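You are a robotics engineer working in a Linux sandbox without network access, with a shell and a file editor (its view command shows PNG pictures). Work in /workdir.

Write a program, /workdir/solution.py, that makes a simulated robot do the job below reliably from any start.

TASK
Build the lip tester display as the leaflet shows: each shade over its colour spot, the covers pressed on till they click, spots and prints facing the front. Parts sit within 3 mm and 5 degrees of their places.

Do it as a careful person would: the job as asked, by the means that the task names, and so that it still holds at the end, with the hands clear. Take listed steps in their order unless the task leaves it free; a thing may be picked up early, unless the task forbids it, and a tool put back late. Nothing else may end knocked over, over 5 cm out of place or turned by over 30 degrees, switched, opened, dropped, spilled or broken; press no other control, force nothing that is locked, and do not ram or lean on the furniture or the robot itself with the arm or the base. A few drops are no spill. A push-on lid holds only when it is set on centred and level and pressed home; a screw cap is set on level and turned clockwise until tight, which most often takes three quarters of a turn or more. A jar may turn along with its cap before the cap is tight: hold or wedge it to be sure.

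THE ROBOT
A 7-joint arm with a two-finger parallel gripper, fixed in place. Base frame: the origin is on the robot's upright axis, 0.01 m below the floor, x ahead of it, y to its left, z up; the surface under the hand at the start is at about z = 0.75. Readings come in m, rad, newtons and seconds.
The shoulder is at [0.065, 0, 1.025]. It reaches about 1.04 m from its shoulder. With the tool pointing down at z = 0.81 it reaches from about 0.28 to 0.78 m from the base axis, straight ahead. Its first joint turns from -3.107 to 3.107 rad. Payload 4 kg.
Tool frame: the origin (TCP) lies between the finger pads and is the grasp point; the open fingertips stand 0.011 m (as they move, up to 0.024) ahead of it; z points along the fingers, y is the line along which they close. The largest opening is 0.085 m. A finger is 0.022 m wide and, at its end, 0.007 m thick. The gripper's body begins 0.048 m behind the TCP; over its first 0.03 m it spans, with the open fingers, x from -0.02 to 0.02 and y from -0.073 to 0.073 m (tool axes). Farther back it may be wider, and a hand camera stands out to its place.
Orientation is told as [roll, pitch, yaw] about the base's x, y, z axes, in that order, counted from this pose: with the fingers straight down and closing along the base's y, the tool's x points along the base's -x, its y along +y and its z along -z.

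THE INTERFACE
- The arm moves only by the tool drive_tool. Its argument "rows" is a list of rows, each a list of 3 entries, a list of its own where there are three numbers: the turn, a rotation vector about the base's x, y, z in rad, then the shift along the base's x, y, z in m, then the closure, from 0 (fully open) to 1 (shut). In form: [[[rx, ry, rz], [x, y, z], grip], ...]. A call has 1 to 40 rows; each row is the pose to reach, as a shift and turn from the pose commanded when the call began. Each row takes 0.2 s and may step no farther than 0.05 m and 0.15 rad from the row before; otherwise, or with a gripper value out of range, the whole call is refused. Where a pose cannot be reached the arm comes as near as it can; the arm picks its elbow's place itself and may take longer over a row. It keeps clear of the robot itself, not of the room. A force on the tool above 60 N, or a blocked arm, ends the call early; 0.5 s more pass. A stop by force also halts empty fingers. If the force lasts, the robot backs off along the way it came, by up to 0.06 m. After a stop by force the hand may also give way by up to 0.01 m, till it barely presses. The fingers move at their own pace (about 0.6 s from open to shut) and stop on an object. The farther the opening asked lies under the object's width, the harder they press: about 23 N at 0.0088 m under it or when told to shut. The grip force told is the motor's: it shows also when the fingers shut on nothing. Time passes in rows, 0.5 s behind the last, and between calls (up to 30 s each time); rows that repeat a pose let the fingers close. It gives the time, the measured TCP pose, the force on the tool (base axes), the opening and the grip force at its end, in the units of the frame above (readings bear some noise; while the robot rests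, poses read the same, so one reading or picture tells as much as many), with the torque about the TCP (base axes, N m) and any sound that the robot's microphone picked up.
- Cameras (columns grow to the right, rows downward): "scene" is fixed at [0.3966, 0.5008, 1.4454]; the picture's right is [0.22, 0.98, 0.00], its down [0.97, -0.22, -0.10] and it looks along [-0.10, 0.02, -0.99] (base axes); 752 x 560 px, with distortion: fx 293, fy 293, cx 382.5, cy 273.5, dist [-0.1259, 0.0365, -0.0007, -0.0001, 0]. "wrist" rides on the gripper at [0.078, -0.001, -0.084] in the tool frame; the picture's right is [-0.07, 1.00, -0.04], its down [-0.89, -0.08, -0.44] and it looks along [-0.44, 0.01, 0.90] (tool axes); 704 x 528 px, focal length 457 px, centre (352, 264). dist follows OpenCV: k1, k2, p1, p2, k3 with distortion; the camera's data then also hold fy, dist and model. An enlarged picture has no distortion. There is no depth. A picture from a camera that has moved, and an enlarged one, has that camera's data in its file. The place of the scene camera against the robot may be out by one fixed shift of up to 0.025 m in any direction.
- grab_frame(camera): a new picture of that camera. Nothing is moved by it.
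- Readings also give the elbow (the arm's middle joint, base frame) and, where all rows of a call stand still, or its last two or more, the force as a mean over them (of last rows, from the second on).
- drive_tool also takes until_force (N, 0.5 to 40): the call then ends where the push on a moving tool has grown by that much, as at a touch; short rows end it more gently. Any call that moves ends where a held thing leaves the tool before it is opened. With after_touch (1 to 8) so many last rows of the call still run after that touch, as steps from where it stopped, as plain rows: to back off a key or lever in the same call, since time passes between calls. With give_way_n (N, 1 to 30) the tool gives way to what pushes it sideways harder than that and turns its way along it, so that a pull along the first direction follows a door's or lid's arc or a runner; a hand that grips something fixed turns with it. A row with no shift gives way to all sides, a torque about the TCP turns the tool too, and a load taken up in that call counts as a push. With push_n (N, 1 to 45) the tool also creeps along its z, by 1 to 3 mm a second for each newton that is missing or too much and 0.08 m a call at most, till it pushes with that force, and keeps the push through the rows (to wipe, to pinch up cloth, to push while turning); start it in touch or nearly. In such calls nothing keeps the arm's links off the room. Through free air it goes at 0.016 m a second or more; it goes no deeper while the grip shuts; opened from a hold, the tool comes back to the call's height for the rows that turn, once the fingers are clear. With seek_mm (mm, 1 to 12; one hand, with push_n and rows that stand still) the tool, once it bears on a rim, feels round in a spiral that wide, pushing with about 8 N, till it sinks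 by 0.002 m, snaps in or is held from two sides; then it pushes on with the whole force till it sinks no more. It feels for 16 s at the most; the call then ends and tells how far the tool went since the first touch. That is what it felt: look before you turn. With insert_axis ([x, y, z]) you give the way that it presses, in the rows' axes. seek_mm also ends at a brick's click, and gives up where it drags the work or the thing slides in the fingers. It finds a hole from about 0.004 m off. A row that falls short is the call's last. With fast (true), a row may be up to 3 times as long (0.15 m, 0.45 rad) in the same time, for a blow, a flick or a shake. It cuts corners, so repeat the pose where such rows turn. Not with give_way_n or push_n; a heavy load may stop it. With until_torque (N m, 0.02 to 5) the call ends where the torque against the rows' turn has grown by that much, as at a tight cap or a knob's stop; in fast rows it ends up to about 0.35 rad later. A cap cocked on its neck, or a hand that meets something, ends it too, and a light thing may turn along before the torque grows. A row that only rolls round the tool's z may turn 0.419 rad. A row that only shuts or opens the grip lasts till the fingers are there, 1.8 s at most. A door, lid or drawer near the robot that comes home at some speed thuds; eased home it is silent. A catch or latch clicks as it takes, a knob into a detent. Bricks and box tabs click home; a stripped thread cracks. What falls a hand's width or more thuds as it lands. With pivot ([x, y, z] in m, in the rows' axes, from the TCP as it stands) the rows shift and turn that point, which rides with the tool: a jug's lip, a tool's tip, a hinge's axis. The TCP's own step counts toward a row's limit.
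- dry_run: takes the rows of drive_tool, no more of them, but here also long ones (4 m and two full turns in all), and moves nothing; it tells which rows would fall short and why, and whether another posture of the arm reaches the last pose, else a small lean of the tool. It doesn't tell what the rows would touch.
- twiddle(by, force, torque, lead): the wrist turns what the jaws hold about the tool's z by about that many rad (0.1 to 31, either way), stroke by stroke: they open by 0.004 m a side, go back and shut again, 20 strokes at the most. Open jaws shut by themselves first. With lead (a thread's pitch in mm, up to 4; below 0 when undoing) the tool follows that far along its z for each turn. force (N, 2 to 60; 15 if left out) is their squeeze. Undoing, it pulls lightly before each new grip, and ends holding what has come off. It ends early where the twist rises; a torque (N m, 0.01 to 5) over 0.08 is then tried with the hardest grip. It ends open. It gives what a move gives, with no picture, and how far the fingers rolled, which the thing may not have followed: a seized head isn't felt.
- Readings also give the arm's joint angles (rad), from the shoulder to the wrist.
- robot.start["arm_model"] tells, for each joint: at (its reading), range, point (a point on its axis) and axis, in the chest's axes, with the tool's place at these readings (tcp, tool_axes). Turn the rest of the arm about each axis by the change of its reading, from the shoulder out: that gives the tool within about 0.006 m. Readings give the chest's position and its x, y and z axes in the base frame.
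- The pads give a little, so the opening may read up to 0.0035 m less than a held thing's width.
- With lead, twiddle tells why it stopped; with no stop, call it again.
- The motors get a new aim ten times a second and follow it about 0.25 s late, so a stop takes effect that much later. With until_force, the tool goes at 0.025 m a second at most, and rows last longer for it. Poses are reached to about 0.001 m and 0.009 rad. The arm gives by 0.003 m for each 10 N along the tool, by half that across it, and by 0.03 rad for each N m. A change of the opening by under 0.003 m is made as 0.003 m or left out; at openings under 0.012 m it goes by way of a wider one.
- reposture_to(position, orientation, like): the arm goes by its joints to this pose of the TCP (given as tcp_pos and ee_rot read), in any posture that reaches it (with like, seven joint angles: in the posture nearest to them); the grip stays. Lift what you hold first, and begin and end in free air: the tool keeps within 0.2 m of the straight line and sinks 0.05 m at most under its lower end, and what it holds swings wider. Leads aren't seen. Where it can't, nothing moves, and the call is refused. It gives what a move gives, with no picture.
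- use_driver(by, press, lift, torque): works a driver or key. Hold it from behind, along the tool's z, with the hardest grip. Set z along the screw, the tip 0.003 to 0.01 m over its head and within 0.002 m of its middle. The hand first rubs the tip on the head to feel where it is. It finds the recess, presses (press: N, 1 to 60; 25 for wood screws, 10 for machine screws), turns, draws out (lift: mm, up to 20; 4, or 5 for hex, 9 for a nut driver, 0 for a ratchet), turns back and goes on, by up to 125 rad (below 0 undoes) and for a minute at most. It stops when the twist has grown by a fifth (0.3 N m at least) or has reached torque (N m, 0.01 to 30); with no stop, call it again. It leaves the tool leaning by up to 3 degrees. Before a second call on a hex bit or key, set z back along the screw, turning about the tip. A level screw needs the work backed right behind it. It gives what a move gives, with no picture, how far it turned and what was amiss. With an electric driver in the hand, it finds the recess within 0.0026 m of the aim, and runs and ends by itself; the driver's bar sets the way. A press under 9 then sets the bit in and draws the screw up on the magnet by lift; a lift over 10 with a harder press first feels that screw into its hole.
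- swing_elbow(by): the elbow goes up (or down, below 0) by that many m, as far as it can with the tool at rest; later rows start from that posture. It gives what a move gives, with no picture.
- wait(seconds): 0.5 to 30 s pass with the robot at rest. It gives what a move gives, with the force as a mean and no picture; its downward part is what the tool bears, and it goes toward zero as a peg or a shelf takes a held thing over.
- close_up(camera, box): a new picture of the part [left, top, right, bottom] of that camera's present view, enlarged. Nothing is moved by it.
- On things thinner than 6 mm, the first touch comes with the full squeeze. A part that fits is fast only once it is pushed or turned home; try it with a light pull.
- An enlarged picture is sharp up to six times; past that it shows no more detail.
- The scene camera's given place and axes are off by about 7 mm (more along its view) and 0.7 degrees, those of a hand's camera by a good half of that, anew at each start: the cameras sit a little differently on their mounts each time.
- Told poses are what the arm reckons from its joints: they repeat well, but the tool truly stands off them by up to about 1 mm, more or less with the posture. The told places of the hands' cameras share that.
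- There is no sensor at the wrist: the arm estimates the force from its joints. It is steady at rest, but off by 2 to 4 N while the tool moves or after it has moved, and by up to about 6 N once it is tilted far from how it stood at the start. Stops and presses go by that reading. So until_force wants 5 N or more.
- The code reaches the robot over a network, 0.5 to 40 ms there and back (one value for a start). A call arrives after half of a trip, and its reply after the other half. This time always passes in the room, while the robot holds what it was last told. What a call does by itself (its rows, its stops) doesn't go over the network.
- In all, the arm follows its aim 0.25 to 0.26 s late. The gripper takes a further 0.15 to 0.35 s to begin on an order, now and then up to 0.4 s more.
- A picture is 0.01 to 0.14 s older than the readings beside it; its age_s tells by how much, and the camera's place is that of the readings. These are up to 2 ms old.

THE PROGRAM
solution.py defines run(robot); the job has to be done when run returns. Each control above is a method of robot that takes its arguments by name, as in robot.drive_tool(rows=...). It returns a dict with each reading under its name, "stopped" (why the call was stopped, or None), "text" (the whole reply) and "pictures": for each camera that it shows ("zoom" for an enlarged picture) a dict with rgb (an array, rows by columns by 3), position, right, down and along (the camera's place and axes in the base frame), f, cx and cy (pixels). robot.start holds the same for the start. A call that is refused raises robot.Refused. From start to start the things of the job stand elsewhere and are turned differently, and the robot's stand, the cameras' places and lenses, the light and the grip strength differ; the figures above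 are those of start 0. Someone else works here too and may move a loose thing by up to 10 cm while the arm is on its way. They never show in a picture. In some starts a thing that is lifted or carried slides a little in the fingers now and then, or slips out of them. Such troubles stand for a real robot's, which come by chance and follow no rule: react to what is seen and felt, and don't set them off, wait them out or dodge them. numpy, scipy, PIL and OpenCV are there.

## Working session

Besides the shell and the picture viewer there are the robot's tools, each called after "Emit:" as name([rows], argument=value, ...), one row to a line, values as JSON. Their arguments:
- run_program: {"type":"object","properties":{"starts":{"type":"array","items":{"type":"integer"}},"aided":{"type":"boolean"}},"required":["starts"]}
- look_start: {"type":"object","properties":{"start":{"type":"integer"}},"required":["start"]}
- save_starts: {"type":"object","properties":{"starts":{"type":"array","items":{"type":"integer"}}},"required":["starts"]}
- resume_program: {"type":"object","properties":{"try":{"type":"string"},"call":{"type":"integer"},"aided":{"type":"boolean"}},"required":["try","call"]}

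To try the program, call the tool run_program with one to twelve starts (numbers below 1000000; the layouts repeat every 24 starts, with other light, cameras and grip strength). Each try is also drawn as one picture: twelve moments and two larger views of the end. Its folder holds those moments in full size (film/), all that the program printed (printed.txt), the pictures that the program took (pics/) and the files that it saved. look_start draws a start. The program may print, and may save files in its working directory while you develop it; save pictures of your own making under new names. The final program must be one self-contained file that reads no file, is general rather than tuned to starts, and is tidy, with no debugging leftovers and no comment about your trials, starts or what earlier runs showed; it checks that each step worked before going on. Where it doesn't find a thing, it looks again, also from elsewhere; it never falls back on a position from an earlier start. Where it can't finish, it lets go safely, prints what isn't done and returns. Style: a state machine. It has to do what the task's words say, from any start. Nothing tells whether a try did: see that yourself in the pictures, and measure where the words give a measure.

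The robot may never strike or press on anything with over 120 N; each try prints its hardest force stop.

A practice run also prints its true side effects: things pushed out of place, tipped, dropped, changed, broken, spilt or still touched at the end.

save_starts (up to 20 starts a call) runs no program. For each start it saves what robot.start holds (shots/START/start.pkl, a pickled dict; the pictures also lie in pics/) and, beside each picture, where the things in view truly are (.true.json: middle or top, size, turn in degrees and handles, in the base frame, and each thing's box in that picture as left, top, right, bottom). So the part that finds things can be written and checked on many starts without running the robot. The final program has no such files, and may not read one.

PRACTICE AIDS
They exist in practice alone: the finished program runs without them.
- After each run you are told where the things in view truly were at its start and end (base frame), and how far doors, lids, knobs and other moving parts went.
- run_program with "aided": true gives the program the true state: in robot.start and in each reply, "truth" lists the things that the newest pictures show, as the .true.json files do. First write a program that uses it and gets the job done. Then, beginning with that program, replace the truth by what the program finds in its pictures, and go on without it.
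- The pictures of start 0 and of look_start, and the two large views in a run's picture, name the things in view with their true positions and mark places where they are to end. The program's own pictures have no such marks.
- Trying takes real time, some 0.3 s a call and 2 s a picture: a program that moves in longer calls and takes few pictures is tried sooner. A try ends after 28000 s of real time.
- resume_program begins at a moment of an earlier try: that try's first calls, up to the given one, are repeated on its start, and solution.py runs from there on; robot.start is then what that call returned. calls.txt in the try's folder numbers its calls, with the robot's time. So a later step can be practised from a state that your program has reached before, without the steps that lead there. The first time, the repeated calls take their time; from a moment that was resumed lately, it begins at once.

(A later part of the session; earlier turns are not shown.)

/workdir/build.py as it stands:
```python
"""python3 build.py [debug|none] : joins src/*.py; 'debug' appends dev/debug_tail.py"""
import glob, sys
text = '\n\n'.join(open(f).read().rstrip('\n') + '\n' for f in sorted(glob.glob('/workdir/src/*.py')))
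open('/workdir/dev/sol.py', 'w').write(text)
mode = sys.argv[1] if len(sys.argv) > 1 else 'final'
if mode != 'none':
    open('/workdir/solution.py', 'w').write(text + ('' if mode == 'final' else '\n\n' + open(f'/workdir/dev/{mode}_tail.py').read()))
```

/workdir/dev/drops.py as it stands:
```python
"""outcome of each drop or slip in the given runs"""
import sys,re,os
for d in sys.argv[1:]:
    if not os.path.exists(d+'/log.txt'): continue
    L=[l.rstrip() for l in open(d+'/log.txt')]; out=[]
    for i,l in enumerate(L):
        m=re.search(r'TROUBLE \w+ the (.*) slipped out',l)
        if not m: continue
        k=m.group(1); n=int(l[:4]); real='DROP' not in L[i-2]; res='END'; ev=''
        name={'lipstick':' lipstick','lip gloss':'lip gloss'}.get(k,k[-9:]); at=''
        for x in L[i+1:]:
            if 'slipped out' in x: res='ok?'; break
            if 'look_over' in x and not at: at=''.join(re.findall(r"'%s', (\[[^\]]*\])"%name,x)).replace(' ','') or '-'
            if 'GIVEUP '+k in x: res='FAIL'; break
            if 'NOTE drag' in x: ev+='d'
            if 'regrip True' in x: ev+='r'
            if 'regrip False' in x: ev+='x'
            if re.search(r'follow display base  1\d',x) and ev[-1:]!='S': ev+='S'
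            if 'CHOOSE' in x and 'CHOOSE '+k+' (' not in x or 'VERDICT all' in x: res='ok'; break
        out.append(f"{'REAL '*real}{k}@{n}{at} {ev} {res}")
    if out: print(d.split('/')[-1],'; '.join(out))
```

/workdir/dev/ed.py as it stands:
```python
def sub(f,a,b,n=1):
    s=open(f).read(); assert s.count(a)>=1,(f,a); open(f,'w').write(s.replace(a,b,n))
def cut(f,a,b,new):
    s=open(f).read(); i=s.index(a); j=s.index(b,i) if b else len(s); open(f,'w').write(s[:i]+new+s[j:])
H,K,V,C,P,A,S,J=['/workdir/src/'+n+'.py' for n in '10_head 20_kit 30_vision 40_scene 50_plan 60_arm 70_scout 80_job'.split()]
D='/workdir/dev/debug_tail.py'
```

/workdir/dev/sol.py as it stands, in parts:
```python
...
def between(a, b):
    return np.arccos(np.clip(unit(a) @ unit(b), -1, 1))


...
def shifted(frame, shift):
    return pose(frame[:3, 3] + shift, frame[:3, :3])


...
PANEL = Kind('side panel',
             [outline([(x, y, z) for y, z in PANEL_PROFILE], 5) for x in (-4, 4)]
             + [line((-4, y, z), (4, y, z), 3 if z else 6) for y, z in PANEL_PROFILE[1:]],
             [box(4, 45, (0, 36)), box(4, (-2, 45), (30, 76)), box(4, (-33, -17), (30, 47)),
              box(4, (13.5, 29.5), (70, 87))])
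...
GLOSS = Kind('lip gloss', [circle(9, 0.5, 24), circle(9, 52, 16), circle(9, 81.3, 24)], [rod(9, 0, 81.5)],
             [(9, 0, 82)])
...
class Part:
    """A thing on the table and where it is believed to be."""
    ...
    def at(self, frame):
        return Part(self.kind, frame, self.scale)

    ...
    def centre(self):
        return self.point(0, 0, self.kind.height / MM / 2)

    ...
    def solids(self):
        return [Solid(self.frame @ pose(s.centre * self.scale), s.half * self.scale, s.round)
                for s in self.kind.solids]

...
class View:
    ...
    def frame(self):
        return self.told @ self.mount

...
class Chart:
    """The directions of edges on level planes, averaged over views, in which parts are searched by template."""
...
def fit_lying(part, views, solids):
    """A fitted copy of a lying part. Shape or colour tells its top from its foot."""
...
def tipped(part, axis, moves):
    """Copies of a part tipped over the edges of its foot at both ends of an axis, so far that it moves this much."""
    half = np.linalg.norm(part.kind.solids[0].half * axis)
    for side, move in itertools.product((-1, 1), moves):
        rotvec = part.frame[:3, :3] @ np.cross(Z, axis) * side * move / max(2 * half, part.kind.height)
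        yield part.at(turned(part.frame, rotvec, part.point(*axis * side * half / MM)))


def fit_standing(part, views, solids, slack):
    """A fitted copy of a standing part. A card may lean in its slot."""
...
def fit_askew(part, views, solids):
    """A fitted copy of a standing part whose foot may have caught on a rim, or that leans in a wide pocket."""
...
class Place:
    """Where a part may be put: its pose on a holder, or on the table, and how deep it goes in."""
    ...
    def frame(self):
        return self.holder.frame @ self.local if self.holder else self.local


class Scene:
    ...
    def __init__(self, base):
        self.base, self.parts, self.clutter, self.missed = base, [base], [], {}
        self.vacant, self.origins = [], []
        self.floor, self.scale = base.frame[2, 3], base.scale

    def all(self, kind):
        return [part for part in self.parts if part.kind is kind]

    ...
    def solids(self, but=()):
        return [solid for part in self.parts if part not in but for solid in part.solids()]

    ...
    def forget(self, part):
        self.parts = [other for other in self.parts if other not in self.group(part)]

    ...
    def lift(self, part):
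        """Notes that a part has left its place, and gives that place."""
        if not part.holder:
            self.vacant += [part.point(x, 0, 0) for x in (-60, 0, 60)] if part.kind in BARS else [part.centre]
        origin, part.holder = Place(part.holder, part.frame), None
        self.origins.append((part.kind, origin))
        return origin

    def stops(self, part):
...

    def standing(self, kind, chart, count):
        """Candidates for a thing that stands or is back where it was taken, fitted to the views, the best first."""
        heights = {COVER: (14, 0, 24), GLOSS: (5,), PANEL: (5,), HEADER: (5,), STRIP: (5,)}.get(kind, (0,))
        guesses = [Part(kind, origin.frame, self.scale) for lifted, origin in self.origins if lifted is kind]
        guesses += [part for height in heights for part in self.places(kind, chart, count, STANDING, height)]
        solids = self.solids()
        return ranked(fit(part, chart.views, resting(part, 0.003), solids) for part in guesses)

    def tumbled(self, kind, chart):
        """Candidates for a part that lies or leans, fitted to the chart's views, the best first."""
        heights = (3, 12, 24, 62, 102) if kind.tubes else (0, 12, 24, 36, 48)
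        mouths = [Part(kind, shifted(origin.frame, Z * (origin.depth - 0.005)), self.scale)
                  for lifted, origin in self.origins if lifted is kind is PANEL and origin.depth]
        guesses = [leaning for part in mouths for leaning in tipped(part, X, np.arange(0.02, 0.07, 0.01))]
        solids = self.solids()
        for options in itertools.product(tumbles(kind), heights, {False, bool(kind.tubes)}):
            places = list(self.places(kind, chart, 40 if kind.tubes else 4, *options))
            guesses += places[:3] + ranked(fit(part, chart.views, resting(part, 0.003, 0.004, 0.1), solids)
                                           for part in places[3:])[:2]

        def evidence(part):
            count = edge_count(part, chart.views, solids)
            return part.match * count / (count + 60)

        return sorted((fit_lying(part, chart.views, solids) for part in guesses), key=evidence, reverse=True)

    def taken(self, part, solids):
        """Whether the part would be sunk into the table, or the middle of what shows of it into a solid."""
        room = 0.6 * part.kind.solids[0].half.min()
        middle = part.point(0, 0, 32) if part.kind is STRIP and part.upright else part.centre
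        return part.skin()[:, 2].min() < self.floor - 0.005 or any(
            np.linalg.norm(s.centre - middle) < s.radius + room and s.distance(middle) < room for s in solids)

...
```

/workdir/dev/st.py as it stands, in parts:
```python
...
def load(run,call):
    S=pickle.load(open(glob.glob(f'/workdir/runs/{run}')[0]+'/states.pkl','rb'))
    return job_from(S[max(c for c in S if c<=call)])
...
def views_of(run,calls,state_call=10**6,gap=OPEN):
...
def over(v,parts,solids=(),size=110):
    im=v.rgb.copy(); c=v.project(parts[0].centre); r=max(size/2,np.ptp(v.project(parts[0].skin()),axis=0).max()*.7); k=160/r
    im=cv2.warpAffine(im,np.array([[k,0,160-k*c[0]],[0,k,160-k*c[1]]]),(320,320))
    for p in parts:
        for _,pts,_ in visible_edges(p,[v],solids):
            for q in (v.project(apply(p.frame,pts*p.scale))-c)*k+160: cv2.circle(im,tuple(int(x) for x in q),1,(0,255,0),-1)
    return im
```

Emit:
run_program(starts=[211,212,213,214,215,216], aided=true)

```text
start 211: the program ran to its end; ended at 1462 s after 874 calls; force stops 0; side effects: none; picture: runs/048_start211/film.png
truly, at the start (base frame, m): display base middle [0.523, 0.542, 0.745], turned 114.0 degrees; stepped side panel middle [0.415, 0.78, 0.779], turned -123.0 degrees; stepped side panel middle [0.395, 0.749, 0.779], turned 57.0 degrees; lipstick bar middle [0.254, 0.56, 0.742], turned -39.0 degrees; gloss bar middle [0.31, 0.678, 0.742], turned -49.0 degrees; header card middle [0.434, 0.809, 0.832], turned 147.0 degrees; price strip middle [0.376, 0.72, 0.756], turned -33.0 degrees; matt lipstick middle [0.34, 0.434, 0.765], turned 15.0 degrees; matt lipstick middle [0.459, 0.201, 0.765], turned 147.0 degrees; matt lipstick middle [0.544, 0.189, 0.765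], turned 29.0 degrees; matt lipstick middle [0.403, 0.318, 0.765], turned -159.0 degrees; sealed lip gloss middle [0.652, 0.393, 0.777], turned -96.0 degrees; sealed lip gloss middle [0.692, 0.325, 0.777], turned -172.0 degrees; sealed lip gloss middle [0.672, 0.359, 0.777], turned -174.0 degrees; sealed lip gloss middle [0.712, 0.291, 0.777], turned 0.0 degrees; wand cup middle [0.388, 0.41, 0.763], turned 60.0 degrees
truly, at the end (base frame, m): display base middle [0.492, 0.523, 0.745], turned 114.0 degrees; stepped side panel middle [0.52, 0.438, 0.782], turned 114.0 degrees; stepped side panel middle [0.448, 0.601, 0.782], turned 114.0 degrees; lipstick bar middle [0.506, 0.529, 0.783], turned 114.0 degrees; gloss bar middle [0.466, 0.511, 0.821], turned 114.0 degrees; header card middle [0.435, 0.498, 0.835], turned 114.0 degrees; price strip middle [0.56, 0.512, 0.759], turned 114.0 degrees; matt lipstick middle [0.529, 0.478, 0.811], turned 12.0 degrees; matt lipstick middle [0.513, 0.512, 0.811], turned 168.0 degrees; matt lipstick middle [0.498, 0.546, 0.811], turned 54.0 degrees; matt lipstick middle [0.483, 0.581, 0.811], turned 149.0 degrees; sealed lip gloss middle [0.489, 0.46, 0.855], turned -44.0 degrees; sealed lip gloss middle [0.474, 0.495, 0.855], turned -118.0 degrees; sealed lip gloss middle [0.459, 0.529, 0.855], turned -166.0 degrees; sealed lip gloss middle [0.443, 0.563, 0.855], turned 63.0 degrees; wand cup middle [0.516, 0.596, 0.77], turned -40.0 degrees
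pick: the lipstick bar slipped out of the fingers
pick: the fingers met something on their way to the gloss bar
pick: the lipstick slipped out of the fingers
choose: the shades are hard to tell
pick: the lip gloss slipped out of the fingers
pick: the cover slipped out of the fingers
pick: the wand cup slipped out of the fingers
pick: the price strip slipped out of the fingers
pick: the header card slipped out of the fingers
The display is built.

start 212: the program ran to its end; ended at 1270 s after 777 calls; force stops 0; side effects: none; picture: runs/048_start212/film.png
truly, at the start (base frame, m): display base middle [0.539, 0.187, 0.748], turned -147.0 degrees; stepped side panel middle [0.587, 0.443, 0.784], turned 155.0 degrees; stepped side panel middle [0.552, 0.459, 0.784], turned -25.0 degrees; lipstick bar middle [0.314, 0.421, 0.745], turned 105.0 degrees; gloss bar middle [0.399, 0.465, 0.745], turned -85.0 degrees; header card middle [0.62, 0.428, 0.838], turned 65.0 degrees; price strip middle [0.52, 0.474, 0.759], turned -115.0 degrees; matt lipstick middle [0.437, 0.038, 0.769], turned -59.0 degrees; matt lipstick middle [0.74, 0.181, 0.769], turned -167.0 degrees; matt lipstick middle [0.403, 0.139, 0.769], turned -123.0 degrees; matt lipstick middle [0.365, 0.195, 0.769], turned 75.0 degrees; sealed lip gloss middle [0.679, -0.021, 0.781], turned 2.0 degrees; sealed lip gloss middle [0.673, 0.019, 0.781], turned -65.0 degrees; sealed lip gloss middle [0.691, -0.102, 0.781], turned -155.0 degrees; sealed lip gloss middle [0.685, -0.062, 0.781], turned 180.0 degrees; wand cup middle [0.452, -0.161, 0.767], turned 109.0 degrees
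truly, at the end (base frame, m): display base middle [0.539, 0.187, 0.748], turned -147.0 degrees; stepped side panel middle [0.467, 0.129, 0.787], turned -147.0 degrees; stepped side panel middle [0.623, 0.23, 0.787], turned -147.0 degrees; lipstick bar middle [0.532, 0.199, 0.788], turned -147.0 degrees; gloss bar middle [0.557, 0.161, 0.827], turned -147.0 degrees; header card middle [0.574, 0.133, 0.841], turned -147.0 degrees; price strip middle [0.54, 0.258, 0.762], turned -147.0 degrees; matt lipstick middle [0.582, 0.231, 0.816], turned -99.0 degrees; matt lipstick middle [0.549, 0.21, 0.816], turned 152.0 degrees; matt lipstick middle [0.516, 0.188, 0.816], turned 134.0 degrees; matt lipstick middle [0.484, 0.168, 0.816], turned -46.0 degrees; sealed lip gloss middle [0.606, 0.194, 0.863], turned 53.0 degrees; sealed lip gloss middle [0.573, 0.172, 0.863], turned -46.0 degrees; sealed lip gloss middle [0.54, 0.151, 0.863], turned -108.0 degrees; sealed lip gloss middle [0.507, 0.129, 0.863], turned -162.0 degrees; wand cup middle [0.46, 0.2, 0.775], turned -147.0 degrees
pick: the side panel slipped out of the fingers
pick: the lipstick bar slipped out of the fingers
pick: the lipstick slipped out of the fingers
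pick: the lip gloss slipped out of the fingers
pick: the cover slipped out of the fingers
pick: the cover is not between the fingers
pick: the wand cup slipped out of the fingers
pick: the price strip slipped out of the fingers
pick: the header card slipped out of the fingers
The display is built.

start 213: the program ran to its end; ended at 1194 s after 752 calls; force stops 0; side effects: none; picture: runs/048_start213/film.png
truly, at the start (base frame, m): display base middle [0.315, 0.522, 0.754], turned 55.0 degrees; stepped side panel middle [0.138, 0.695, 0.791], turned -101.0 degrees; stepped side panel middle [0.13, 0.656, 0.791], turned 79.0 degrees; lipstick bar middle [-0.072, 0.493, 0.751], turned 165.0 degrees; gloss bar middle [0.061, 0.513, 0.751], turned -27.0 degrees; header card middle [0.145, 0.732, 0.848], turned 169.0 degrees; price strip middle [0.122, 0.62, 0.766], turned -11.0 degrees; matt lipstick middle [0.447, 0.117, 0.775], turned 29.0 degrees; matt lipstick middle [0.389, 0.199, 0.775], turned -91.0 degrees; matt lipstick middle [0.641, 0.363, 0.775], turned 140.0 degrees; matt lipstick middle [0.275, 0.369, 0.775], turned 67.0 degrees; sealed lip gloss middle [0.507, 0.488, 0.788], turned -95.0 degrees; sealed lip gloss middle [0.588, 0.463, 0.788], turned 111.0 degrees; sealed lip gloss middle [0.467, 0.501, 0.788], turned 124.0 degrees; sealed lip gloss middle [0.548, 0.475, 0.788], turned -34.0 degrees; wand cup middle [0.306, 0.271, 0.773], turned 30.0 degrees
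truly, at the end (base frame, m): display base middle [0.315, 0.522, 0.754], turned 55.0 degrees; stepped side panel middle [0.252, 0.449, 0.794], turned 55.0 degrees; stepped side panel middle [0.362, 0.607, 0.794], turned 55.0 degrees; lipstick bar middle [0.328, 0.514, 0.795], turned 55.0 degrees; gloss bar middle [0.29, 0.541, 0.836], turned 55.0 degrees; header card middle [0.258, 0.562, 0.851], turned 55.0 degrees; price strip middle [0.342, 0.454, 0.769], turned 55.0 degrees; matt lipstick middle [0.294, 0.465, 0.825], turned 128.0 degrees; matt lipstick middle [0.317, 0.498, 0.825], turned -51.0 degrees; matt lipstick middle [0.34, 0.532, 0.825], turned -136.0 degrees; matt lipstick middle [0.363, 0.565, 0.825], turned 142.0 degrees; sealed lip gloss middle [0.255, 0.49, 0.873], turned -68.0 degrees; sealed lip gloss middle [0.279, 0.525, 0.873], turned 136.0 degrees; sealed lip gloss middle [0.301, 0.558, 0.873], turned 164.0 degrees; sealed lip gloss middle [0.324, 0.591, 0.873], turned 6.0 degrees; wand cup middle [0.397, 0.542, 0.781], turned -40.0 degrees
pick: the side panel slipped out of the fingers
pick: the gloss bar slipped out of the fingers
pick: the lipstick slipped out of the fingers
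pick: the lip gloss slipped out of the fingers
pick: the cover slipped out of the fingers
pick: the wand cup slipped out of the fingers
pick: the price strip slipped out of the fingers
pick: the header card slipped out of the fingers
The display is built.

start 214: the program ran to its end; ended at 1276 s after 767 calls; force stops 0; side effects: none; picture: runs/048_start214/film.png
truly, at the start (base frame, m): display base middle [0.486, 0.337, 0.744], turned -50.0 degrees; stepped side panel middle [0.42, 0.596, 0.78], turned -148.0 degrees; stepped side panel middle [0.389, 0.576, 0.78], turned -148.0 degrees; lipstick bar middle [0.332, 0.333, 0.741], turned 120.0 degrees; gloss bar middle [0.206, 0.374, 0.741], turned -56.0 degrees; header card middle [0.451, 0.615, 0.833], turned 122.0 degrees; price strip middle [0.358, 0.558, 0.756], turned -58.0 degrees; matt lipstick middle [0.619, 0.232, 0.765], turned 95.0 degrees; matt lipstick middle [0.636, 0.402, 0.765], turned -110.0 degrees; matt lipstick middle [0.641, 0.343, 0.765], turned 79.0 degrees; matt lipstick middle [0.564, 0.201, 0.765], turned -156.0 degrees; sealed lip gloss middle [0.686, 0.111, 0.777], turned -172.0 degrees; sealed lip gloss middle [0.666, 0.145, 0.777], turned -150.0 degrees; sealed lip gloss middle [0.707, 0.076, 0.777], turned -73.0 degrees; sealed lip gloss middle [0.645, 0.179, 0.777], turned -157.0 degrees; wand cup middle [0.284, 0.263, 0.763], turned -94.0 degrees
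truly, at the end (base frame, m): display base middle [0.486, 0.337, 0.744], turned -50.0 degrees; stepped side panel middle [0.435, 0.413, 0.783], turned -50.0 degrees; stepped side panel middle [0.553, 0.274, 0.783], turned -50.0 degrees; lipstick bar middle [0.476, 0.328, 0.783], turned -50.0 degrees; gloss bar middle [0.51, 0.357, 0.822], turned -50.0 degrees; header card middle [0.535, 0.378, 0.836], turned -50.0 degrees; price strip middle [0.417, 0.329, 0.759], turned -50.0 degrees; matt lipstick middle [0.44, 0.373, 0.812], turned 157.0 degrees; matt lipstick middle [0.464, 0.343, 0.812], turned -58.0 degrees; matt lipstick middle [0.488, 0.314, 0.812], turned 60.0 degrees; matt lipstick middle [0.513, 0.284, 0.812], turned -160.0 degrees; sealed lip gloss middle [0.473, 0.401, 0.857], turned -116.0 degrees; sealed lip gloss middle [0.498, 0.372, 0.857], turned -80.0 degrees; sealed lip gloss middle [0.522, 0.342, 0.857], turned -91.0 degrees; sealed lip gloss middle [0.547, 0.313, 0.857], turned -109.0 degrees; wand cup middle [0.484, 0.258, 0.771], turned -172.0 degrees
pick: the side panel slipped out of the fingers
insert: the side panel does not go into its place
pick: the lipstick bar slipped out of the fingers
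pick: the gloss bar slipped out of the fingers
pick: the lipstick slipped out of the fingers
pick: the lip gloss slipped out of the fingers
pick: the cover slipped out of the fingers
carry: the cover slipped out of the fingers
pick: the wand cup slipped out of the fingers
pick: the price strip slipped out of the fingers
pick: the header card slipped out of the fingers
The display is built.

start 215: the program ran to its end; ended at 1582 s after 932 calls; force stops 0; side effects: none; picture: runs/048_start215/film.png
truly, at the start (base frame, m): display base middle [0.495, 0.431, 0.762], turned 80.0 degrees; stepped side panel middle [0.282, 0.59, 0.802], turned -149.0 degrees; stepped side panel middle [0.246, 0.569, 0.802], turned -149.0 degrees; lipstick bar middle [0.362, 0.746, 0.759], turned 112.0 degrees; gloss bar middle [0.151, 0.459, 0.759], turned -46.0 degrees; header card middle [0.315, 0.61, 0.861], turned 121.0 degrees; price strip middle [0.212, 0.549, 0.775], turned -59.0 degrees; matt lipstick middle [0.832, 0.311, 0.785], turned -158.0 degrees; matt lipstick middle [0.318, 0.341, 0.785], turned 151.0 degrees; matt lipstick middle [0.405, 0.23, 0.785], turned 135.0 degrees; matt lipstick middle [0.699, 0.341, 0.785], turned 9.0 degrees; sealed lip gloss middle [0.682, 0.247, 0.799], turned 101.0 degrees; sealed lip gloss middle [0.608, 0.298, 0.799], turned 64.0 degrees; sealed lip gloss middle [0.645, 0.273, 0.799], turned 89.0 degrees; sealed lip gloss middle [0.719, 0.222, 0.799], turned 153.0 degrees; wand cup middle [0.433, 0.18, 0.783], turned -119.0 degrees
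truly, at the end (base frame, m): display base middle [0.495, 0.431, 0.762], turned 80.0 degrees; stepped side panel middle [0.467, 0.333, 0.805], turned 80.0 degrees; stepped side panel middle [0.503, 0.532, 0.805], turned 80.0 degrees; lipstick bar middle [0.512, 0.428, 0.806], turned 80.0 degrees; gloss bar middle [0.463, 0.436, 0.849], turned 80.0 degrees; header card middle [0.426, 0.443, 0.864], turned 80.0 degrees; price strip middle [0.551, 0.378, 0.778], turned 80.0 degrees; matt lipstick middle [0.5, 0.366, 0.837], turned -33.0 degrees; matt lipstick middle [0.508, 0.408, 0.837], turned 63.0 degrees; matt lipstick middle [0.516, 0.45, 0.837], turned 38.0 degrees; matt lipstick middle [0.523, 0.491, 0.837], turned -28.0 degrees; sealed lip gloss middle [0.682, 0.247, 0.799], turned 101.0 degrees; sealed lip gloss middle [0.608, 0.298, 0.799], turned 64.0 degrees; sealed lip gloss middle [0.645, 0.273, 0.799], turned 89.0 degrees; sealed lip gloss middle [0.724, 0.235, 0.798], turned 172.0 degrees; wand cup middle [0.565, 0.486, 0.792], turned -145.0 degrees
pick: the side panel slipped out of the fingers
pick: the lipstick bar slipped out of the fingers
pick: the gloss bar slipped out of the fingers
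pick: the lipstick slipped out of the fingers
pick: the lip gloss slipped out of the fingers
pick: the cover slipped out of the fingers
pick: the wand cup slipped out of the fingers
pick: the price strip slipped out of the fingers
pick: the header card slipped out of the fingers
pick: the header card slipped out of the fingers
The display is built.

start 216: the program ran to its end; ended at 1317 s after 776 calls; force stops 0; side effects: none; picture: runs/048_start216/film.png
truly, at the start (base frame, m): display base middle [0.51, 0.435, 0.762], turned 121.0 degrees; stepped side panel middle [0.403, 0.659, 0.801], turned -145.0 degrees; stepped side panel middle [0.37, 0.635, 0.801], turned -145.0 degrees; lipstick bar middle [0.259, 0.578, 0.759], turned 128.0 degrees; gloss bar middle [0.134, 0.546, 0.759], turned 124.0 degrees; header card middle [0.435, 0.681, 0.86], turned 125.0 degrees; price strip middle [0.338, 0.613, 0.775], turned -55.0 degrees; matt lipstick middle [0.822, 0.253, 0.785], turned 54.0 degrees; matt lipstick middle [0.704, 0.302, 0.785], turned -123.0 degrees; matt lipstick middle [0.61, 0.481, 0.785], turned -76.0 degrees; matt lipstick middle [0.656, 0.404, 0.785], turned -149.0 degrees; sealed lip gloss middle [0.608, 0.249, 0.798], turned -54.0 degrees; sealed lip gloss middle [0.639, 0.218, 0.798], turned -14.0 degrees; sealed lip gloss middle [0.671, 0.187, 0.798], turned -74.0 degrees; sealed lip gloss middle [0.577, 0.28, 0.798], turned -83.0 degrees; wand cup middle [0.414, 0.336, 0.783], turned 60.0 degrees
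truly, at the end (base frame, m): display base middle [0.51, 0.436, 0.762], turned 121.0 degrees; stepped side panel middle [0.552, 0.345, 0.804], turned 121.0 degrees; stepped side panel middle [0.451, 0.517, 0.804], turned 121.0 degrees; lipstick bar middle [0.523, 0.444, 0.805], turned 120.0 degrees; gloss bar middle [0.482, 0.42, 0.847], turned 120.0 degrees; header card middle [0.45, 0.4, 0.863], turned 121.0 degrees; price strip middle [0.586, 0.433, 0.778], turned 121.0 degrees; matt lipstick middle [0.555, 0.39, 0.836], turned 70.0 degrees; matt lipstick middle [0.534, 0.427, 0.836], turned -94.0 degrees; matt lipstick middle [0.513, 0.463, 0.836], turned 44.0 degrees; matt lipstick middle [0.492, 0.499, 0.836], turned -136.0 degrees; sealed lip gloss middle [0.514, 0.365, 0.886], turned -6.0 degrees; sealed lip gloss middle [0.493, 0.401, 0.886], turned 47.0 degrees; sealed lip gloss middle [0.471, 0.438, 0.886], turned -9.0 degrees; wand cup middle [0.526, 0.52, 0.791], turned -46.0 degrees; lipstick cover middle [0.534, 0.427, 0.855], turned -106.0 degrees
pick: the side panel slipped out of the fingers
pick: the gloss bar slipped out of the fingers
pick: the lipstick slipped out of the fingers
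pick: the lip gloss slipped out of the fingers
pick: the cover slipped out of the fingers
pick: the wand cup slipped out of the fingers
pick: the price strip slipped out of the fingers
pick: the header card slipped out of the fingers
The display is built.
```

```bash
cd /workdir/dev && export OMP_NUM_THREADS=1 && python3 drops.py ../runs/048* && grep -h VERDICT ../runs/048*/log.txt | cut -c1-420; grep -n "lip gloss slipped" ../runs/048_start215/log.txt
```

```text
048_start211 lipstick bar@219-  ok; lipstick@328-  ok; lip gloss@430-  ok; cover@515-  ok; wand cup@663[373,363,747] r ok; price strip@764-  ok; header card@803-  ok
048_start212 side panel@178[591,447,791] S ok; lipstick bar@266-  ok; lipstick@320-  ok; lip gloss@400-  ok; cover@490-  ok; wand cup@661-  ok; price strip@697-  ok; header card@736-  END
048_start213 side panel@201-  ok; gloss bar@255-  ok; lipstick@294-  ok; lip gloss@378-  ok; cover@464-  ok; wand cup@598-  ok; price strip@644-  ok; header card@682- r END
048_start214 side panel@162-  ok; lipstick bar@230-  ok; gloss bar@269-  ok; lipstick@309-  ok; lip gloss@389-  ok; cover@475-  ok?; REAL cover@525-  ok; wand cup@618[263,280,746]  ok; price strip@659-  ok; header card@699-  END
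048_start215 side panel@162-  ok; lipstick bar@216-  ok; gloss bar@255-  ok; lipstick@296-  ok; lip gloss@376[724,235,799] S FAIL; cover@661-  ok; wand cup@798-  ok; price strip@834-  ok; header card@874-  ok?; REAL header card@893-  END
048_start216 side panel@164-  ok; gloss bar@232-  ok; lipstick@274-  ok; lip gloss@355-  ok; cover@441-  ok; wand cup@564[397,311,765] Sr ok; price strip@689-  ok; header card@736-  ok
 873 1462 NOTE VERDICT all within 2.2 mm
 776 1270 NOTE VERDICT ['price strip[-0.6  0.9 -0.6] y0 t3']
 751 1194 NOTE VERDICT ['lipstick[ 2.4  0.4 -0.1] y0 t0', 'lipstick[ 2.2  0.5 -0.1] y0 t0']
 766 1276 NOTE VERDICT ['lipstick[0.5 2.3 0.3] y0 t0']
 931 1582 NOTE VERDICT ['lip gloss[ -47.7 -167.8  -87.9] y0 t0', 'lip gloss[ -90.1 -167.8  -87.9] y0 t0', 'lip gloss[-132.6 -167.8  -87.9] y0 t0', 'lip gloss[-175.  -167.8  -87.9] y0 t0']
 775 1316 NOTE VERDICT all within 2.2 mm
195: 376  676 TROUBLE pick the lip gloss slipped out of the fingers -> recover tcp [718.6 221.4 894.6] gap 0.0
```

```bash
cd /workdir && awk '/lip gloss slipped/{f=1} f{print; n++} n>60{exit}' runs/048_start215/log.txt | cut -c1-200; cat dev/st.py | head -70
```

```text
 376  676 TROUBLE pick the lip gloss slipped out of the fingers -> recover tcp [718.6 221.4 894.6] gap 0.0
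 382  683   look_over 3 [('lip gloss', [724, 235, 799], 172.0, 21)]
 382  683   refit follow display base  3 0.80 d [ 0.   0.3 -0.1] err[ 0.6 -0.7 -0.3] yaw -0.3 tilt 0
 382  683   refit follow display base  3 0.80 d [ 0.   0.3 -0.1] err[ 0.6 -0.7 -0.3] yaw -0.3 tilt 0
 382  683   refit follow display base  3 0.39 d [-2.8  4.6  0. ] err[ 6.7 -5.5 -0.2] yaw 4.4 tilt 0
 382  683   refit follow display base  3 0.52 d [-0.1 -4.8 -0. ] err[ -2.5 -17.9  -0.2] yaw -0.4 tilt 0
 382  683   refit follow panel rack  3 0.00 d [0. 0. 0.] -
 382  683   refit follow panel rack  3 0.14 d [-2.1 -1.3 -0. ] -
 382  683   refit follow panel rack  3 0.22 d [-1.1 -0.3  0. ] -
 382  683   refit follow panel rack  3 0.32 d [-0.  -0.1 -0. ] -
 382  683   refit follow tester tray  3 0.82 d [-0.   0.2  0.1] -
 382  683   refit follow tester tray  3 0.76 d [3.  0.3 0.1] -
 382  683   refit follow tester tray  3 0.38 d [-0.  -0.5  0.1] -
 382  683   refit follow tester tray  3 0.42 d [1.  2.1 0. ] -
 382  683   refit review lip gloss  3 0.65 d [0.2 0.1 0. ] err[ 0.7 -0.6 -1. ] yaw - tilt 0
 382  683   refit review lip gloss  3 0.72 d [ 0.1 -0.2  0. ] err[ 0.6 -0.1 -0.7] yaw - tilt 0
 382  683   refit review lip gloss  3 0.63 d [ 0.3 -0.  -0. ] err[ 0.8 -0.7 -0.9] yaw - tilt 0
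 382  683   refit review lipstick  3 0.56 d [-0.4  1.2  0. ] err[-0.9  0.7 -0.4] yaw - tilt 0
 382  683   refit review lipstick  3 0.38 d [-0.8 -0.6 -0. ] err[-0.7 -1.3 -0.4] yaw - tilt 0
 386  690   refit inspect lipstick  2 0.93 d [-0.   0.1  0.3] err[ 0.  -0.6 -0.1] yaw - tilt 0
 386  690   refit review lipstick  3 0.59 d [-0.1  2.4  0. ] err[-0.3  1.2 -0.4] yaw - tilt 0
 386  690   refit review cover  3 0.61 d [-0.3 -0.   0.1] -
 386  690   refit review cover  3 0.74 d [-0.4 -0.1  0.1] -
 386  690   refit review cover  3 0.60 d [0.  0.6 0.1] -
 386  690   refit review cover lying 3 0.43 d [ 0.2  0.7 -0.2] -
 392  697   refit inspect cover lying 3 0.88 d [-1.   1.7 -0.3] -
 392  697   refit review gloss bar  3 0.69 d [-1.6  0.2  0. ] err[-0.9  0.5 -1.3] yaw -0.0 tilt 0
 392  697   refit review lipstick  3 0.50 d [-1.1 -0.3  0. ] err[-0.4 -1.2 -0.4] yaw - tilt 0
 396  702   refit inspect lip gloss  2 0.49 d [-0.8 -0.7 -0.1] err[ 5.1 14.  -1.5] yaw - tilt 21
 402  728   refit inspect lip gloss lying 3 0.32 d [ 1.4  2.  -2.6] err[ 92.3 184.4 -26.8] yaw - tilt 0
 408  734   refit inspect lip gloss lying 3 0.44 d [-0.6 -3.4  6.8] err[ 58.7 210.6 -22.6] yaw - tilt 21
 414  740   refit inspect lip gloss lying 3 0.48 d [ -1.9  -1.3 -15.2] err[ 43.9 163.9   7.2] yaw - tilt 21
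 436  769   refit follow display base  11 0.87 d [ 0.  -0.5 -0. ] err[ 0.6 -1.2 -0.3] yaw -0.3 tilt 0
 436  769   refit follow display base  11 0.87 d [ 0.  -0.5 -0.1] err[ 0.6 -1.2 -0.3] yaw -0.3 tilt 0
 436  769   refit follow display base  11 0.60 d [ 0.9  0.  -0.1] err[ -1.5 -12.7  -0.3] yaw -0.4 tilt 0
 436  769   refit follow display base  11 0.58 d [-0.1  3.2 -0.1] err[ 3.5 14.5 -0.3] yaw -0.4 tilt 0
 436  769   refit follow panel rack  11 0.91 d [ 0.1 -0.3  0.1] -
 436  769   refit follow panel rack  11 0.91 d [ 0.  -0.2  0.2] -
 436  769   refit follow panel rack  11 0.37 d [-0.6  1.3  0.1] -
 436  769   refit follow panel rack  11 0.60 d [-1.4 -1.2  0.1] -
 436  769   refit follow tester tray  11 0.86 d [ 0.  -0.3  0.2] -
 436  769   refit follow tester tray  11 0.83 d [0.  2.7 0.3] -
 436  769   refit follow tester tray  11 0.44 d [1.  1.6 0.1] -
 436  769   refit follow tester tray  11 0.39 d [ 1.8 -2.3  0.1] -
 436  769   refit review price strip  11 0.81 d [0.8 0.6 0.1] err[1.3 0.2 0.3] yaw -0.7 tilt 0
 436  769   refit review header card  11 0.64 d [ 0.5  0.5 -0. ] err[ 1.3 -0.   0.2] yaw -0.5 tilt 0
 436  769   refit review lip gloss  11 0.61 d [ 0.4 -0.1 -0. ] err[ 1.  -1.1 -0.8] yaw - tilt 0
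 436  769   refit review lip gloss  11 0.64 d [ 0.  -0.1 -0.1] err[ 0.5 -0.3 -0.6] yaw - tilt 0
 436  769   refit review lip gloss  11 0.65 d [-0.1 -0.2  0. ] err[ 0.4 -1.3 -0.7] yaw - tilt 0
 436  769   refit review wand cup  11 0.83 d [-0.2 -0.2 -0. ] err[-0.  -0.8 -1.1] yaw - tilt 0
 436  769   refit review lipstick  11 0.59 d [ 1.2  0.5 -0. ] err[ 0.6 -0.5 -0.5] yaw - tilt 0
 436  769   refit review lipstick  11 0.55 d [0.3 0.1 0.1] err[ 0.4 -1.  -0. ] yaw - tilt 0
 436  769   refit review lipstick  11 0.46 d [0.2 1.1 0.1] err[ 0.  -0.6 -0.4] yaw - tilt 0
 440  776   refit inspect lipstick  2 0.94 d [0.4 1.3 0.5] err[ 0.2 -0.4  0. ] yaw - tilt 0
 440  776   refit review cover  11 0.47 d [ 0.5  0.1 -0. ] -
 444  781   refit inspect cover  2 0.89 d [ 0.5 -0.1  0.2] -
 444  781   refit review cover  11 0.58 d [-0.4  0.2  0. ] -
 444  781   refit review cover  11 0.56 d [0.2 0.9 0.1] -
 444  781   refit review cover lying 11 0.53 d [-0.2  0.5  0.3] -
 444  781   refit review gloss bar  11 0.75 d [ 0.2 -0.1  0.3] err[ 0.9 -0.3 -1.1] yaw 0.2 tilt 0
 444  781   refit review lipstick  11 0.62 d [0.2 0.4 0.1] err[ 0.9 -1.1 -0.4] yaw - tilt 0
"""load a saved state of a run as an offline Job"""
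import sys,glob,pickle,time
from sol import *
import sol
np.set_printoptions(precision=3,suppress=True,linewidth=200)
KINDS={k.name:k for k in vars(sol).values() if isinstance(k,Kind)}
def load(run,call):
    S=pickle.load(open(glob.glob(f'/workdir/runs/{run}')[0]+'/states.pkl','rb'))
    return job_from(S[max(c for c in S if c<=call)])
def job_from(s):
    P=[Part(KINDS[n],f,s['scale']) for n,f,c,h in s['parts']]
    for p,(n,f,c,h) in zip(P,s['parts']): p.colour=c; p.known=True; p.holder=None if h is None else P[h]
    sc=Scene(P[0]); sc.parts=P; sc.floor=s['floor']; sc.clutter=[Solid(*c) for c in s['clutter']]; sc.vacant=s['vacant']
    j=Job.__new__(Job); j.scene=sc; j.steps=leaflet(sc.base); j.tries=Counter(); j.homes={P[i]:f for i,f in s['homes'].items()}; j.parking=False
    for seat,i in zip(j.seats,s['seats']): seat.part=None if i is None else P[i]
    j.tool=s['tool']
    return j
def draw(sc,path='/tmp/p.png',extra=(),s=900):
    im=np.full((s,s,3),255,np.uint8); c=sc.base.centre[:2]
    px=lambda p:np.round(((p[:,:2]-c)[:,::-1])*s/0.9+s/2).astype(int)
    for so,col in [(x,(0,0,0)) for x in sc.solids()]+[(x,(0,0,255)) for x in sc.clutter]+[(x,(255,0,0)) for x in extra]:
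        p=so.surface(0.008 if so.radius<.2 else .03); cv2.polylines(im,[cv2.convexHull(px(p))],True,col,1)
    cv2.circle(im,tuple(px(SHOULDER[None])[0]),6,(0,150,0),-1); cv2.line(im,tuple(px(SHOULDER[None])[0]),(s//2,s//2),(0,200,0),1); cv2.imwrite(path,im)
def views_of(run,calls,state_call=10**6,gap=OPEN):
    from pics import picture_files,picture
    import json
    d=glob.glob(f'/workdir/runs/{run}')[0]; S=pickle.load(open(d+'/states.pkl','rb')); mount=S[min(S)]['mount']
    k=min(S); P=picture_files(run); last=max(c for c in P if c<=k)
    cam=inverse(S[k]['tool'])@View(picture(run,last),mount).told; out=[]
    for c in sorted(P):
        if c in calls:
            v=View(picture(run,c),mount); v.blockers=[s.moved(v.told@inverse(cam)) for s in finger_solids(gap)]; v.call=c; out.append(v)
    return out
def first(run):
    S=pickle.load(open(glob.glob(f'/workdir/runs/{run}')[0]+'/states.pkl','rb')); return job_from(S[min(S)])
def over(v,parts,solids=(),size=110):
    im=v.rgb.copy(); c=v.project(parts[0].centre); r=max(size/2,np.ptp(v.project(parts[0].skin()),axis=0).max()*.7); k=160/r
    im=cv2.warpAffine(im,np.array([[k,0,160-k*c[0]],[0,k,160-k*c[1]]]),(320,320))
    for p in parts:
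        for _,pts,_ in visible_edges(p,[v],solids):
            for q in (v.project(apply(p.frame,pts*p.scale))-c)*k+160: cv2.circle(im,tuple(int(x) for x in q),1,(0,255,0),-1)
    return im
```

```bash
cd /workdir/dev && export OMP_NUM_THREADS=1 && cat > t43.py <<'E'
from st import *
run='048_start215'
j=load(run,376); sc=j.scene
g=min(sc.all(GLOSS),key=lambda p:np.linalg.norm(p.centre[:2]-[.719,.222]))
sol_=sc.solids([g])
ims=[]
for calls in (range(377,383),range(393,397)):
    V=views_of(run,calls)
    s=fit_standing(g,V,sol_,.004); a=fit_askew(g,V,sol_)
    print(len(V),s.match,a.match,a.centre,np.degrees(between(a.axis,Z)),a.frame[:3,3], sc.taken(a,sc.solids([g,g.holder])))
    l=fit_lying(a,V,sol_); print(' lying',l.match,l.centre,np.degrees(between(l.axis,Z)))
    ims+=[over(v,[a],sol_) for v in V]
cv2.imwrite('/tmp/p.png',np.hstack(ims)[...,::-1])
E
python3 t43.py; grep -n "inspect lip gloss" ../runs/048_start215/log.txt | sed -n 5,40p | cut -c1-150
```

```text
3 0.2496541277762571 0.7421440913969156 [0.724 0.235 0.798] 19.009783065493295 [0.719 0.222 0.757] False
 lying 0.7250242526714619 [0.724 0.235 0.798] 19.298718806512586
2 0.16059847356695117 0.9326875390428485 [0.724 0.234 0.798] 21.086618019486828 [0.719 0.22  0.758] False
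 lying 0.9394273365085776 [0.724 0.234 0.798] 21.12484444284931
223: 396  702   refit inspect lip gloss  2 0.49 d [-0.8 -0.7 -0.1] err[ 5.1 14.  -1.5] yaw - tilt 21
224: 402  728   refit inspect lip gloss lying 3 0.32 d [ 1.4  2.  -2.6] err[ 92.3 184.4 -26.8] yaw - tilt 0
225: 408  734   refit inspect lip gloss lying 3 0.44 d [-0.6 -3.4  6.8] err[ 58.7 210.6 -22.6] yaw - tilt 21
226: 414  740   refit inspect lip gloss lying 3 0.48 d [ -1.9  -1.3 -15.2] err[ 43.9 163.9   7.2] yaw - tilt 21
256: 448  786   refit inspect lip gloss  2 0.15 d [ 0.  -1.4 -0. ] err[-156.7   73.8   87.7] yaw - tilt 0
257: 452  791   refit inspect lip gloss  2 0.24 d [-1.1  1.2 -0.1] err[-150.2  118.1   87.6] yaw - tilt 0
258: 456  795   refit inspect lip gloss  2 0.21 d [-0.  -0.3  0. ] err[-141.5  158.4   87.7] yaw - tilt 0
259: 460  800   refit inspect lip gloss  2 0.20 d [-3.   1.2  0. ] err[-136.9  201.6   87.7] yaw - tilt 0
260: 466  837   refit inspect lip gloss lying 3 0.64 d [ 1.6  1.2 -4.3] err[ 63.1 198.5  32.1] yaw - tilt 21
261: 472  842   refit inspect lip gloss lying 3 0.43 d [  1.9   0.8 -11.1] err[ 61.5 183.9  56.1] yaw - tilt 21
262: 478  850   refit inspect lip gloss lying 3 0.39 d [  2.6   4.6 -13. ] err[-56.6 356.2 -36.8] yaw - tilt 0
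291: 508  891   refit inspect lip gloss  2 0.16 d [-2. -3. -0.] err[-158.8   72.3   87.7] yaw - tilt 0
292: 512  896   refit inspect lip gloss  2 0.16 d [ 1.7 -1.4  0. ] err[-147.5  115.6   87.7] yaw - tilt 0
293: 516  901   refit inspect lip gloss  2 0.17 d [-1.1  0.5 -0. ] err[-142.6  159.3   87.6] yaw - tilt 0
294: 520  906   refit inspect lip gloss  2 0.21 d [-2.7  1.1  0. ] err[-136.6  201.7   87.7] yaw - tilt 0
295: 526  942   refit inspect lip gloss lying 3 0.46 d [ 1.5 -0.1 -8.1] err[ 56.2 193.5  51.1] yaw - tilt 21
296: 532  948   refit inspect lip gloss lying 3 0.36 d [  1.2   8.  -30. ] err[105.9 143.6   8.7] yaw - tilt 0
297: 538  955   refit inspect lip gloss lying 3 0.47 d [  5.    2.9 -16.4] err[-54.8 355.2 -39.5] yaw - tilt 0
326: 568  995   refit inspect lip gloss  2 0.14 d [-0.3 -1.2 -0.1] err[-156.9   74.1   87.6] yaw - tilt 0
327: 572 1002   refit inspect lip gloss  2 0.15 d [ 1.6 -1.6 -0. ] err[-147.4  115.6   87.7] yaw - tilt 0
328: 576 1006   refit inspect lip gloss  2 0.19 d [-0.9  0.3 -0. ] err[-142.4  159.2   87.6] yaw - tilt 0
329: 580 1011   refit inspect lip gloss  2 0.19 d [-1.   0.9 -0. ] err[-134.9  201.6   87.6] yaw - tilt 0
330: 584 1020   refit inspect lip gloss  2 0.09 d [ 2.1 -1.2 -0. ] err[-384.6 -522.    -1.4] yaw - tilt 0
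331: 590 1060   refit inspect lip gloss lying 3 0.50 d [-1.5 -2.5  7.3] err[116.3 144.7 -21. ] yaw - tilt 0
332: 596 1067   refit inspect lip gloss lying 3 0.55 d [ 2.5 -0.4 -4.1] err[ 64.  200.6  22.8] yaw - tilt 21
333: 602 1074   refit inspect lip gloss lying 3 0.40 d [ 4.1  1.6 -3. ] err[ 225.3 -292.6  -31.1] yaw - tilt 21
362: 629 1115   refit inspect lip gloss  2 0.17 d [ 1.7 -2.   0. ] err[-155.    73.3   87.7] yaw - tilt 0
363: 633 1120   refit inspect lip gloss  2 0.14 d [-0.5 -3.   0. ] err[-149.6  114.1   87.7] yaw - tilt 0
364: 637 1125   refit inspect lip gloss  2 0.20 d [ 1.5 -0.6 -0.1] err[-140.1  158.2   87.6] yaw - tilt 0
365: 641 1130   refit inspect lip gloss  2 0.19 d [ 0.3 -1.7  0. ] err[-133.6  198.9   87.7] yaw - tilt 0
366: 645 1136   refit inspect lip gloss  2 0.08 d [ 2.7  2.  -0. ] err[-483.3  116.5   -1.4] yaw - tilt 0
367: 649 1145   refit inspect lip gloss  2 0.21 d [-0.4  2.2 -0. ] err[  2.  -16.3  -1.4] yaw - tilt 21
```

View /tmp/p.png

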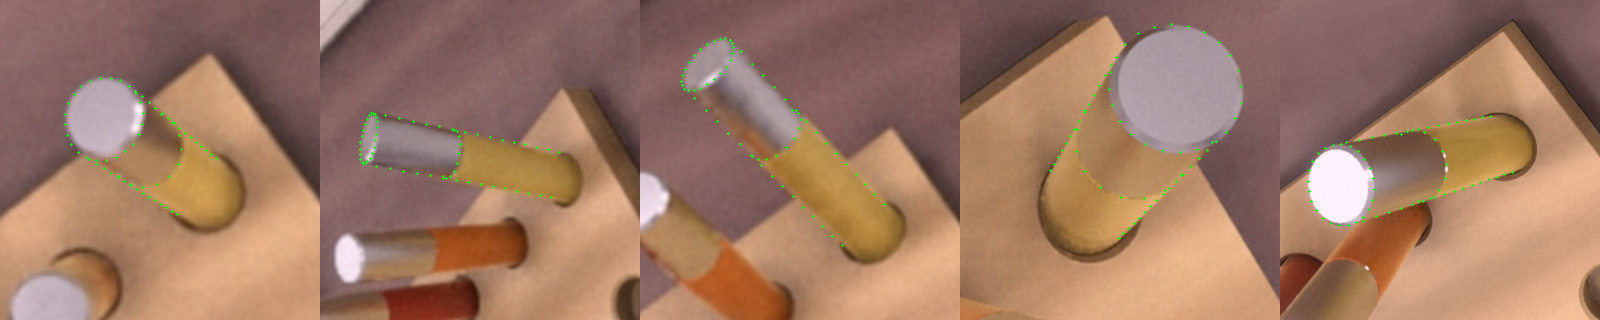

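```bash
cd /workdir/dev && export OMP_NUM_THREADS=1 && cat > /tmp/e.py <<'E'
from ed import *
sub(C,'''        mouths = [Part(kind, shifted(origin.frame, Z * (origin.depth - 0.005)), self.scale)
                  for lifted, origin in self.origins if lifted is kind is PANEL and origin.depth]
        guesses = [leaning for part in mouths for leaning in tipped(part, X, np.arange(0.02, 0.07, 0.01))]
        solids = self.solids()
''','''        solids, guesses = self.solids(), []
        for part in self.fallen_back(kind):
            guesses.append(fit_askew(part, chart.views, solids))
            if kind is PANEL and self.origins[kind].depth:
                mouth = shifted(part.frame, Z * (self.origins[kind].depth - 0.005))
                guesses += tipped(part.at(mouth), X, np.arange(0.02, 0.07, 0.01))
''')
sub(C,'''        guesses = [Part(kind, origin.frame, self.scale) for lifted, origin in self.origins if lifted is kind]
''','''        guesses = self.fallen_back(kind)
''')
sub(C,'''    def standing(self, kind, chart, count):''','''    def fallen_back(self, kind):
        """A part of this kind where one was last taken, if any was."""
        return [Part(kind, self.origins[kind].frame, self.scale)] if kind in self.origins else []

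    def standing(self, kind, chart, count):''')
sub(C,"self.vacant, self.origins = [], []","self.vacant, self.origins = [], {}")
sub(C,'''        origin, part.holder = Place(part.holder, part.frame), None
        self.origins.append((part.kind, origin))
        return origin
''','''        self.origins[part.kind], part.holder = Place(part.holder, part.frame), None
        return self.origins[part.kind]
''')
E
PYTHONPATH=$PYTHONPATH:. python3 /tmp/e.py && python3 ../build.py none; grep -n "origins" *.py ../src/* | grep -v "^sol.py"; cat > t43.py <<'E'
from st import *
run='048_start215'
j=load(run,376); sc=j.scene
g=min(sc.all(GLOSS),key=lambda p:np.linalg.norm(p.centre[:2]-[.719,.222]))
sc.lift(g); sc.forget(g)
V=views_of(run,range(377,383))
ch=Chart(V,g.centre-.3,g.centre+.3,.002,sc.leaflets)
for p in sc.standing(GLOSS,ch,20)[:3]+sc.tumbled(GLOSS,ch)[:4]: print(p.match,p.centre,p.axis)
E
python3 t43.py; cat t42.py
```

```text
../src/40_scene.py:266:        self.vacant, self.origins = [], {}
../src/40_scene.py:321:        self.origins[part.kind], part.holder = Place(part.holder, part.frame), None
../src/40_scene.py:322:        return self.origins[part.kind]
../src/40_scene.py:372:        return [Part(kind, self.origins[kind].frame, self.scale)] if kind in self.origins else []
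../src/40_scene.py:388:            if kind is PANEL and self.origins[kind].depth:
../src/40_scene.py:389:                mouth = shifted(part.frame, Z * (self.origins[kind].depth - 0.005))
../src/50_plan.py:74:        axes, origins = frames[:, :3, :3].transpose(0, 2, 1), frames[:, None, :3, 3]
../src/50_plan.py:77:        balls = np.hstack([arm, self.centres @ axes + origins])
../src/50_plan.py:78:        points, room = self.points @ axes + origins, np.full(len(frames), enough)
0.365276171635556 [0.65  0.091 0.798] [0. 0. 1.]
0.33078471434359646 [0.73  0.249 0.798] [0. 0. 1.]
0.29222267071406044 [0.691 0.178 0.798] [0. 0. 1.]
0.7250242526714619 [0.724 0.235 0.798] [0.111 0.311 0.944]
0.4266626370714066 [0.768 0.376 0.86 ] [ 0.87  -0.431 -0.238]
0.44401196338034965 [0.581 0.326 0.824] [ 0.17   0.985 -0.035]
0.3929339188607141 [0.77  0.4   0.821] [-0.669  0.743  0.012]
"""recorded cases of fallen panels"""
from st import *
import re,os
def cases():
    out=[]
    for d in sorted(glob.glob('/workdir/runs/0[34]*')):
        if not os.path.exists(d+'/states.pkl') or not os.path.exists(d+'/pics'): continue
        L=list(open(d+'/log.txt')); run=d.split('/')[-1]
        for i,l in enumerate(L):
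            if not re.search(r'TROUBLE \w+ the side panel slipped',l): continue
            lo=next(x for x in L[i:] if 'look_over' in x); at=[a for a in eval(lo[lo.index('['):]) if a[0]=='ide panel']
            if not at: continue
            p=np.array(re.search(r'\[([^\]]*)\]',L[i-1]).group(1).split(),float)*MM
            out.append((run,int(l[:4]),int(lo[:4]),at[-1],(p-.3,p+.3)))
    return out
if __name__=='__main__':
  for run,a,b,at,area in cases()[int(sys.argv[1])::2]:
    S=pickle.load(open(f'/workdir/runs/{run}/states.pkl','rb')); sc=job_from(S[min(x for x in S if x>a)]).scene; c=np.array(at[1])*MM
    for p in sc.all(PANEL):
        if np.linalg.norm(p.centre-c)<.012 or not p.upright: sc.forget(p)
    V=views_of(run,range(a+1,b+1)); t=time.time(); R=[p for p in sc.tumbled(PANEL,Chart(V,*area,.003,sc.leaflets)) if not sc.taken(p,sc.solids())]
    d=lambda p:'m%.2f e%.0f tilt%.0f yaw%.0f'%(p.match,np.linalg.norm(p.centre-c)*1e3,np.degrees(between(p.axis,Z)),np.degrees(heading(p.frame[:3,0])))
    print(run,at[1:],'%.0fs'%(time.time()-t),'| top',[d(p) for p in R[:3]],'| true',[(i,d(p)) for i,p in enumerate(R) if np.linalg.norm(p.centre-c)<.008][:2],flush=True)
```

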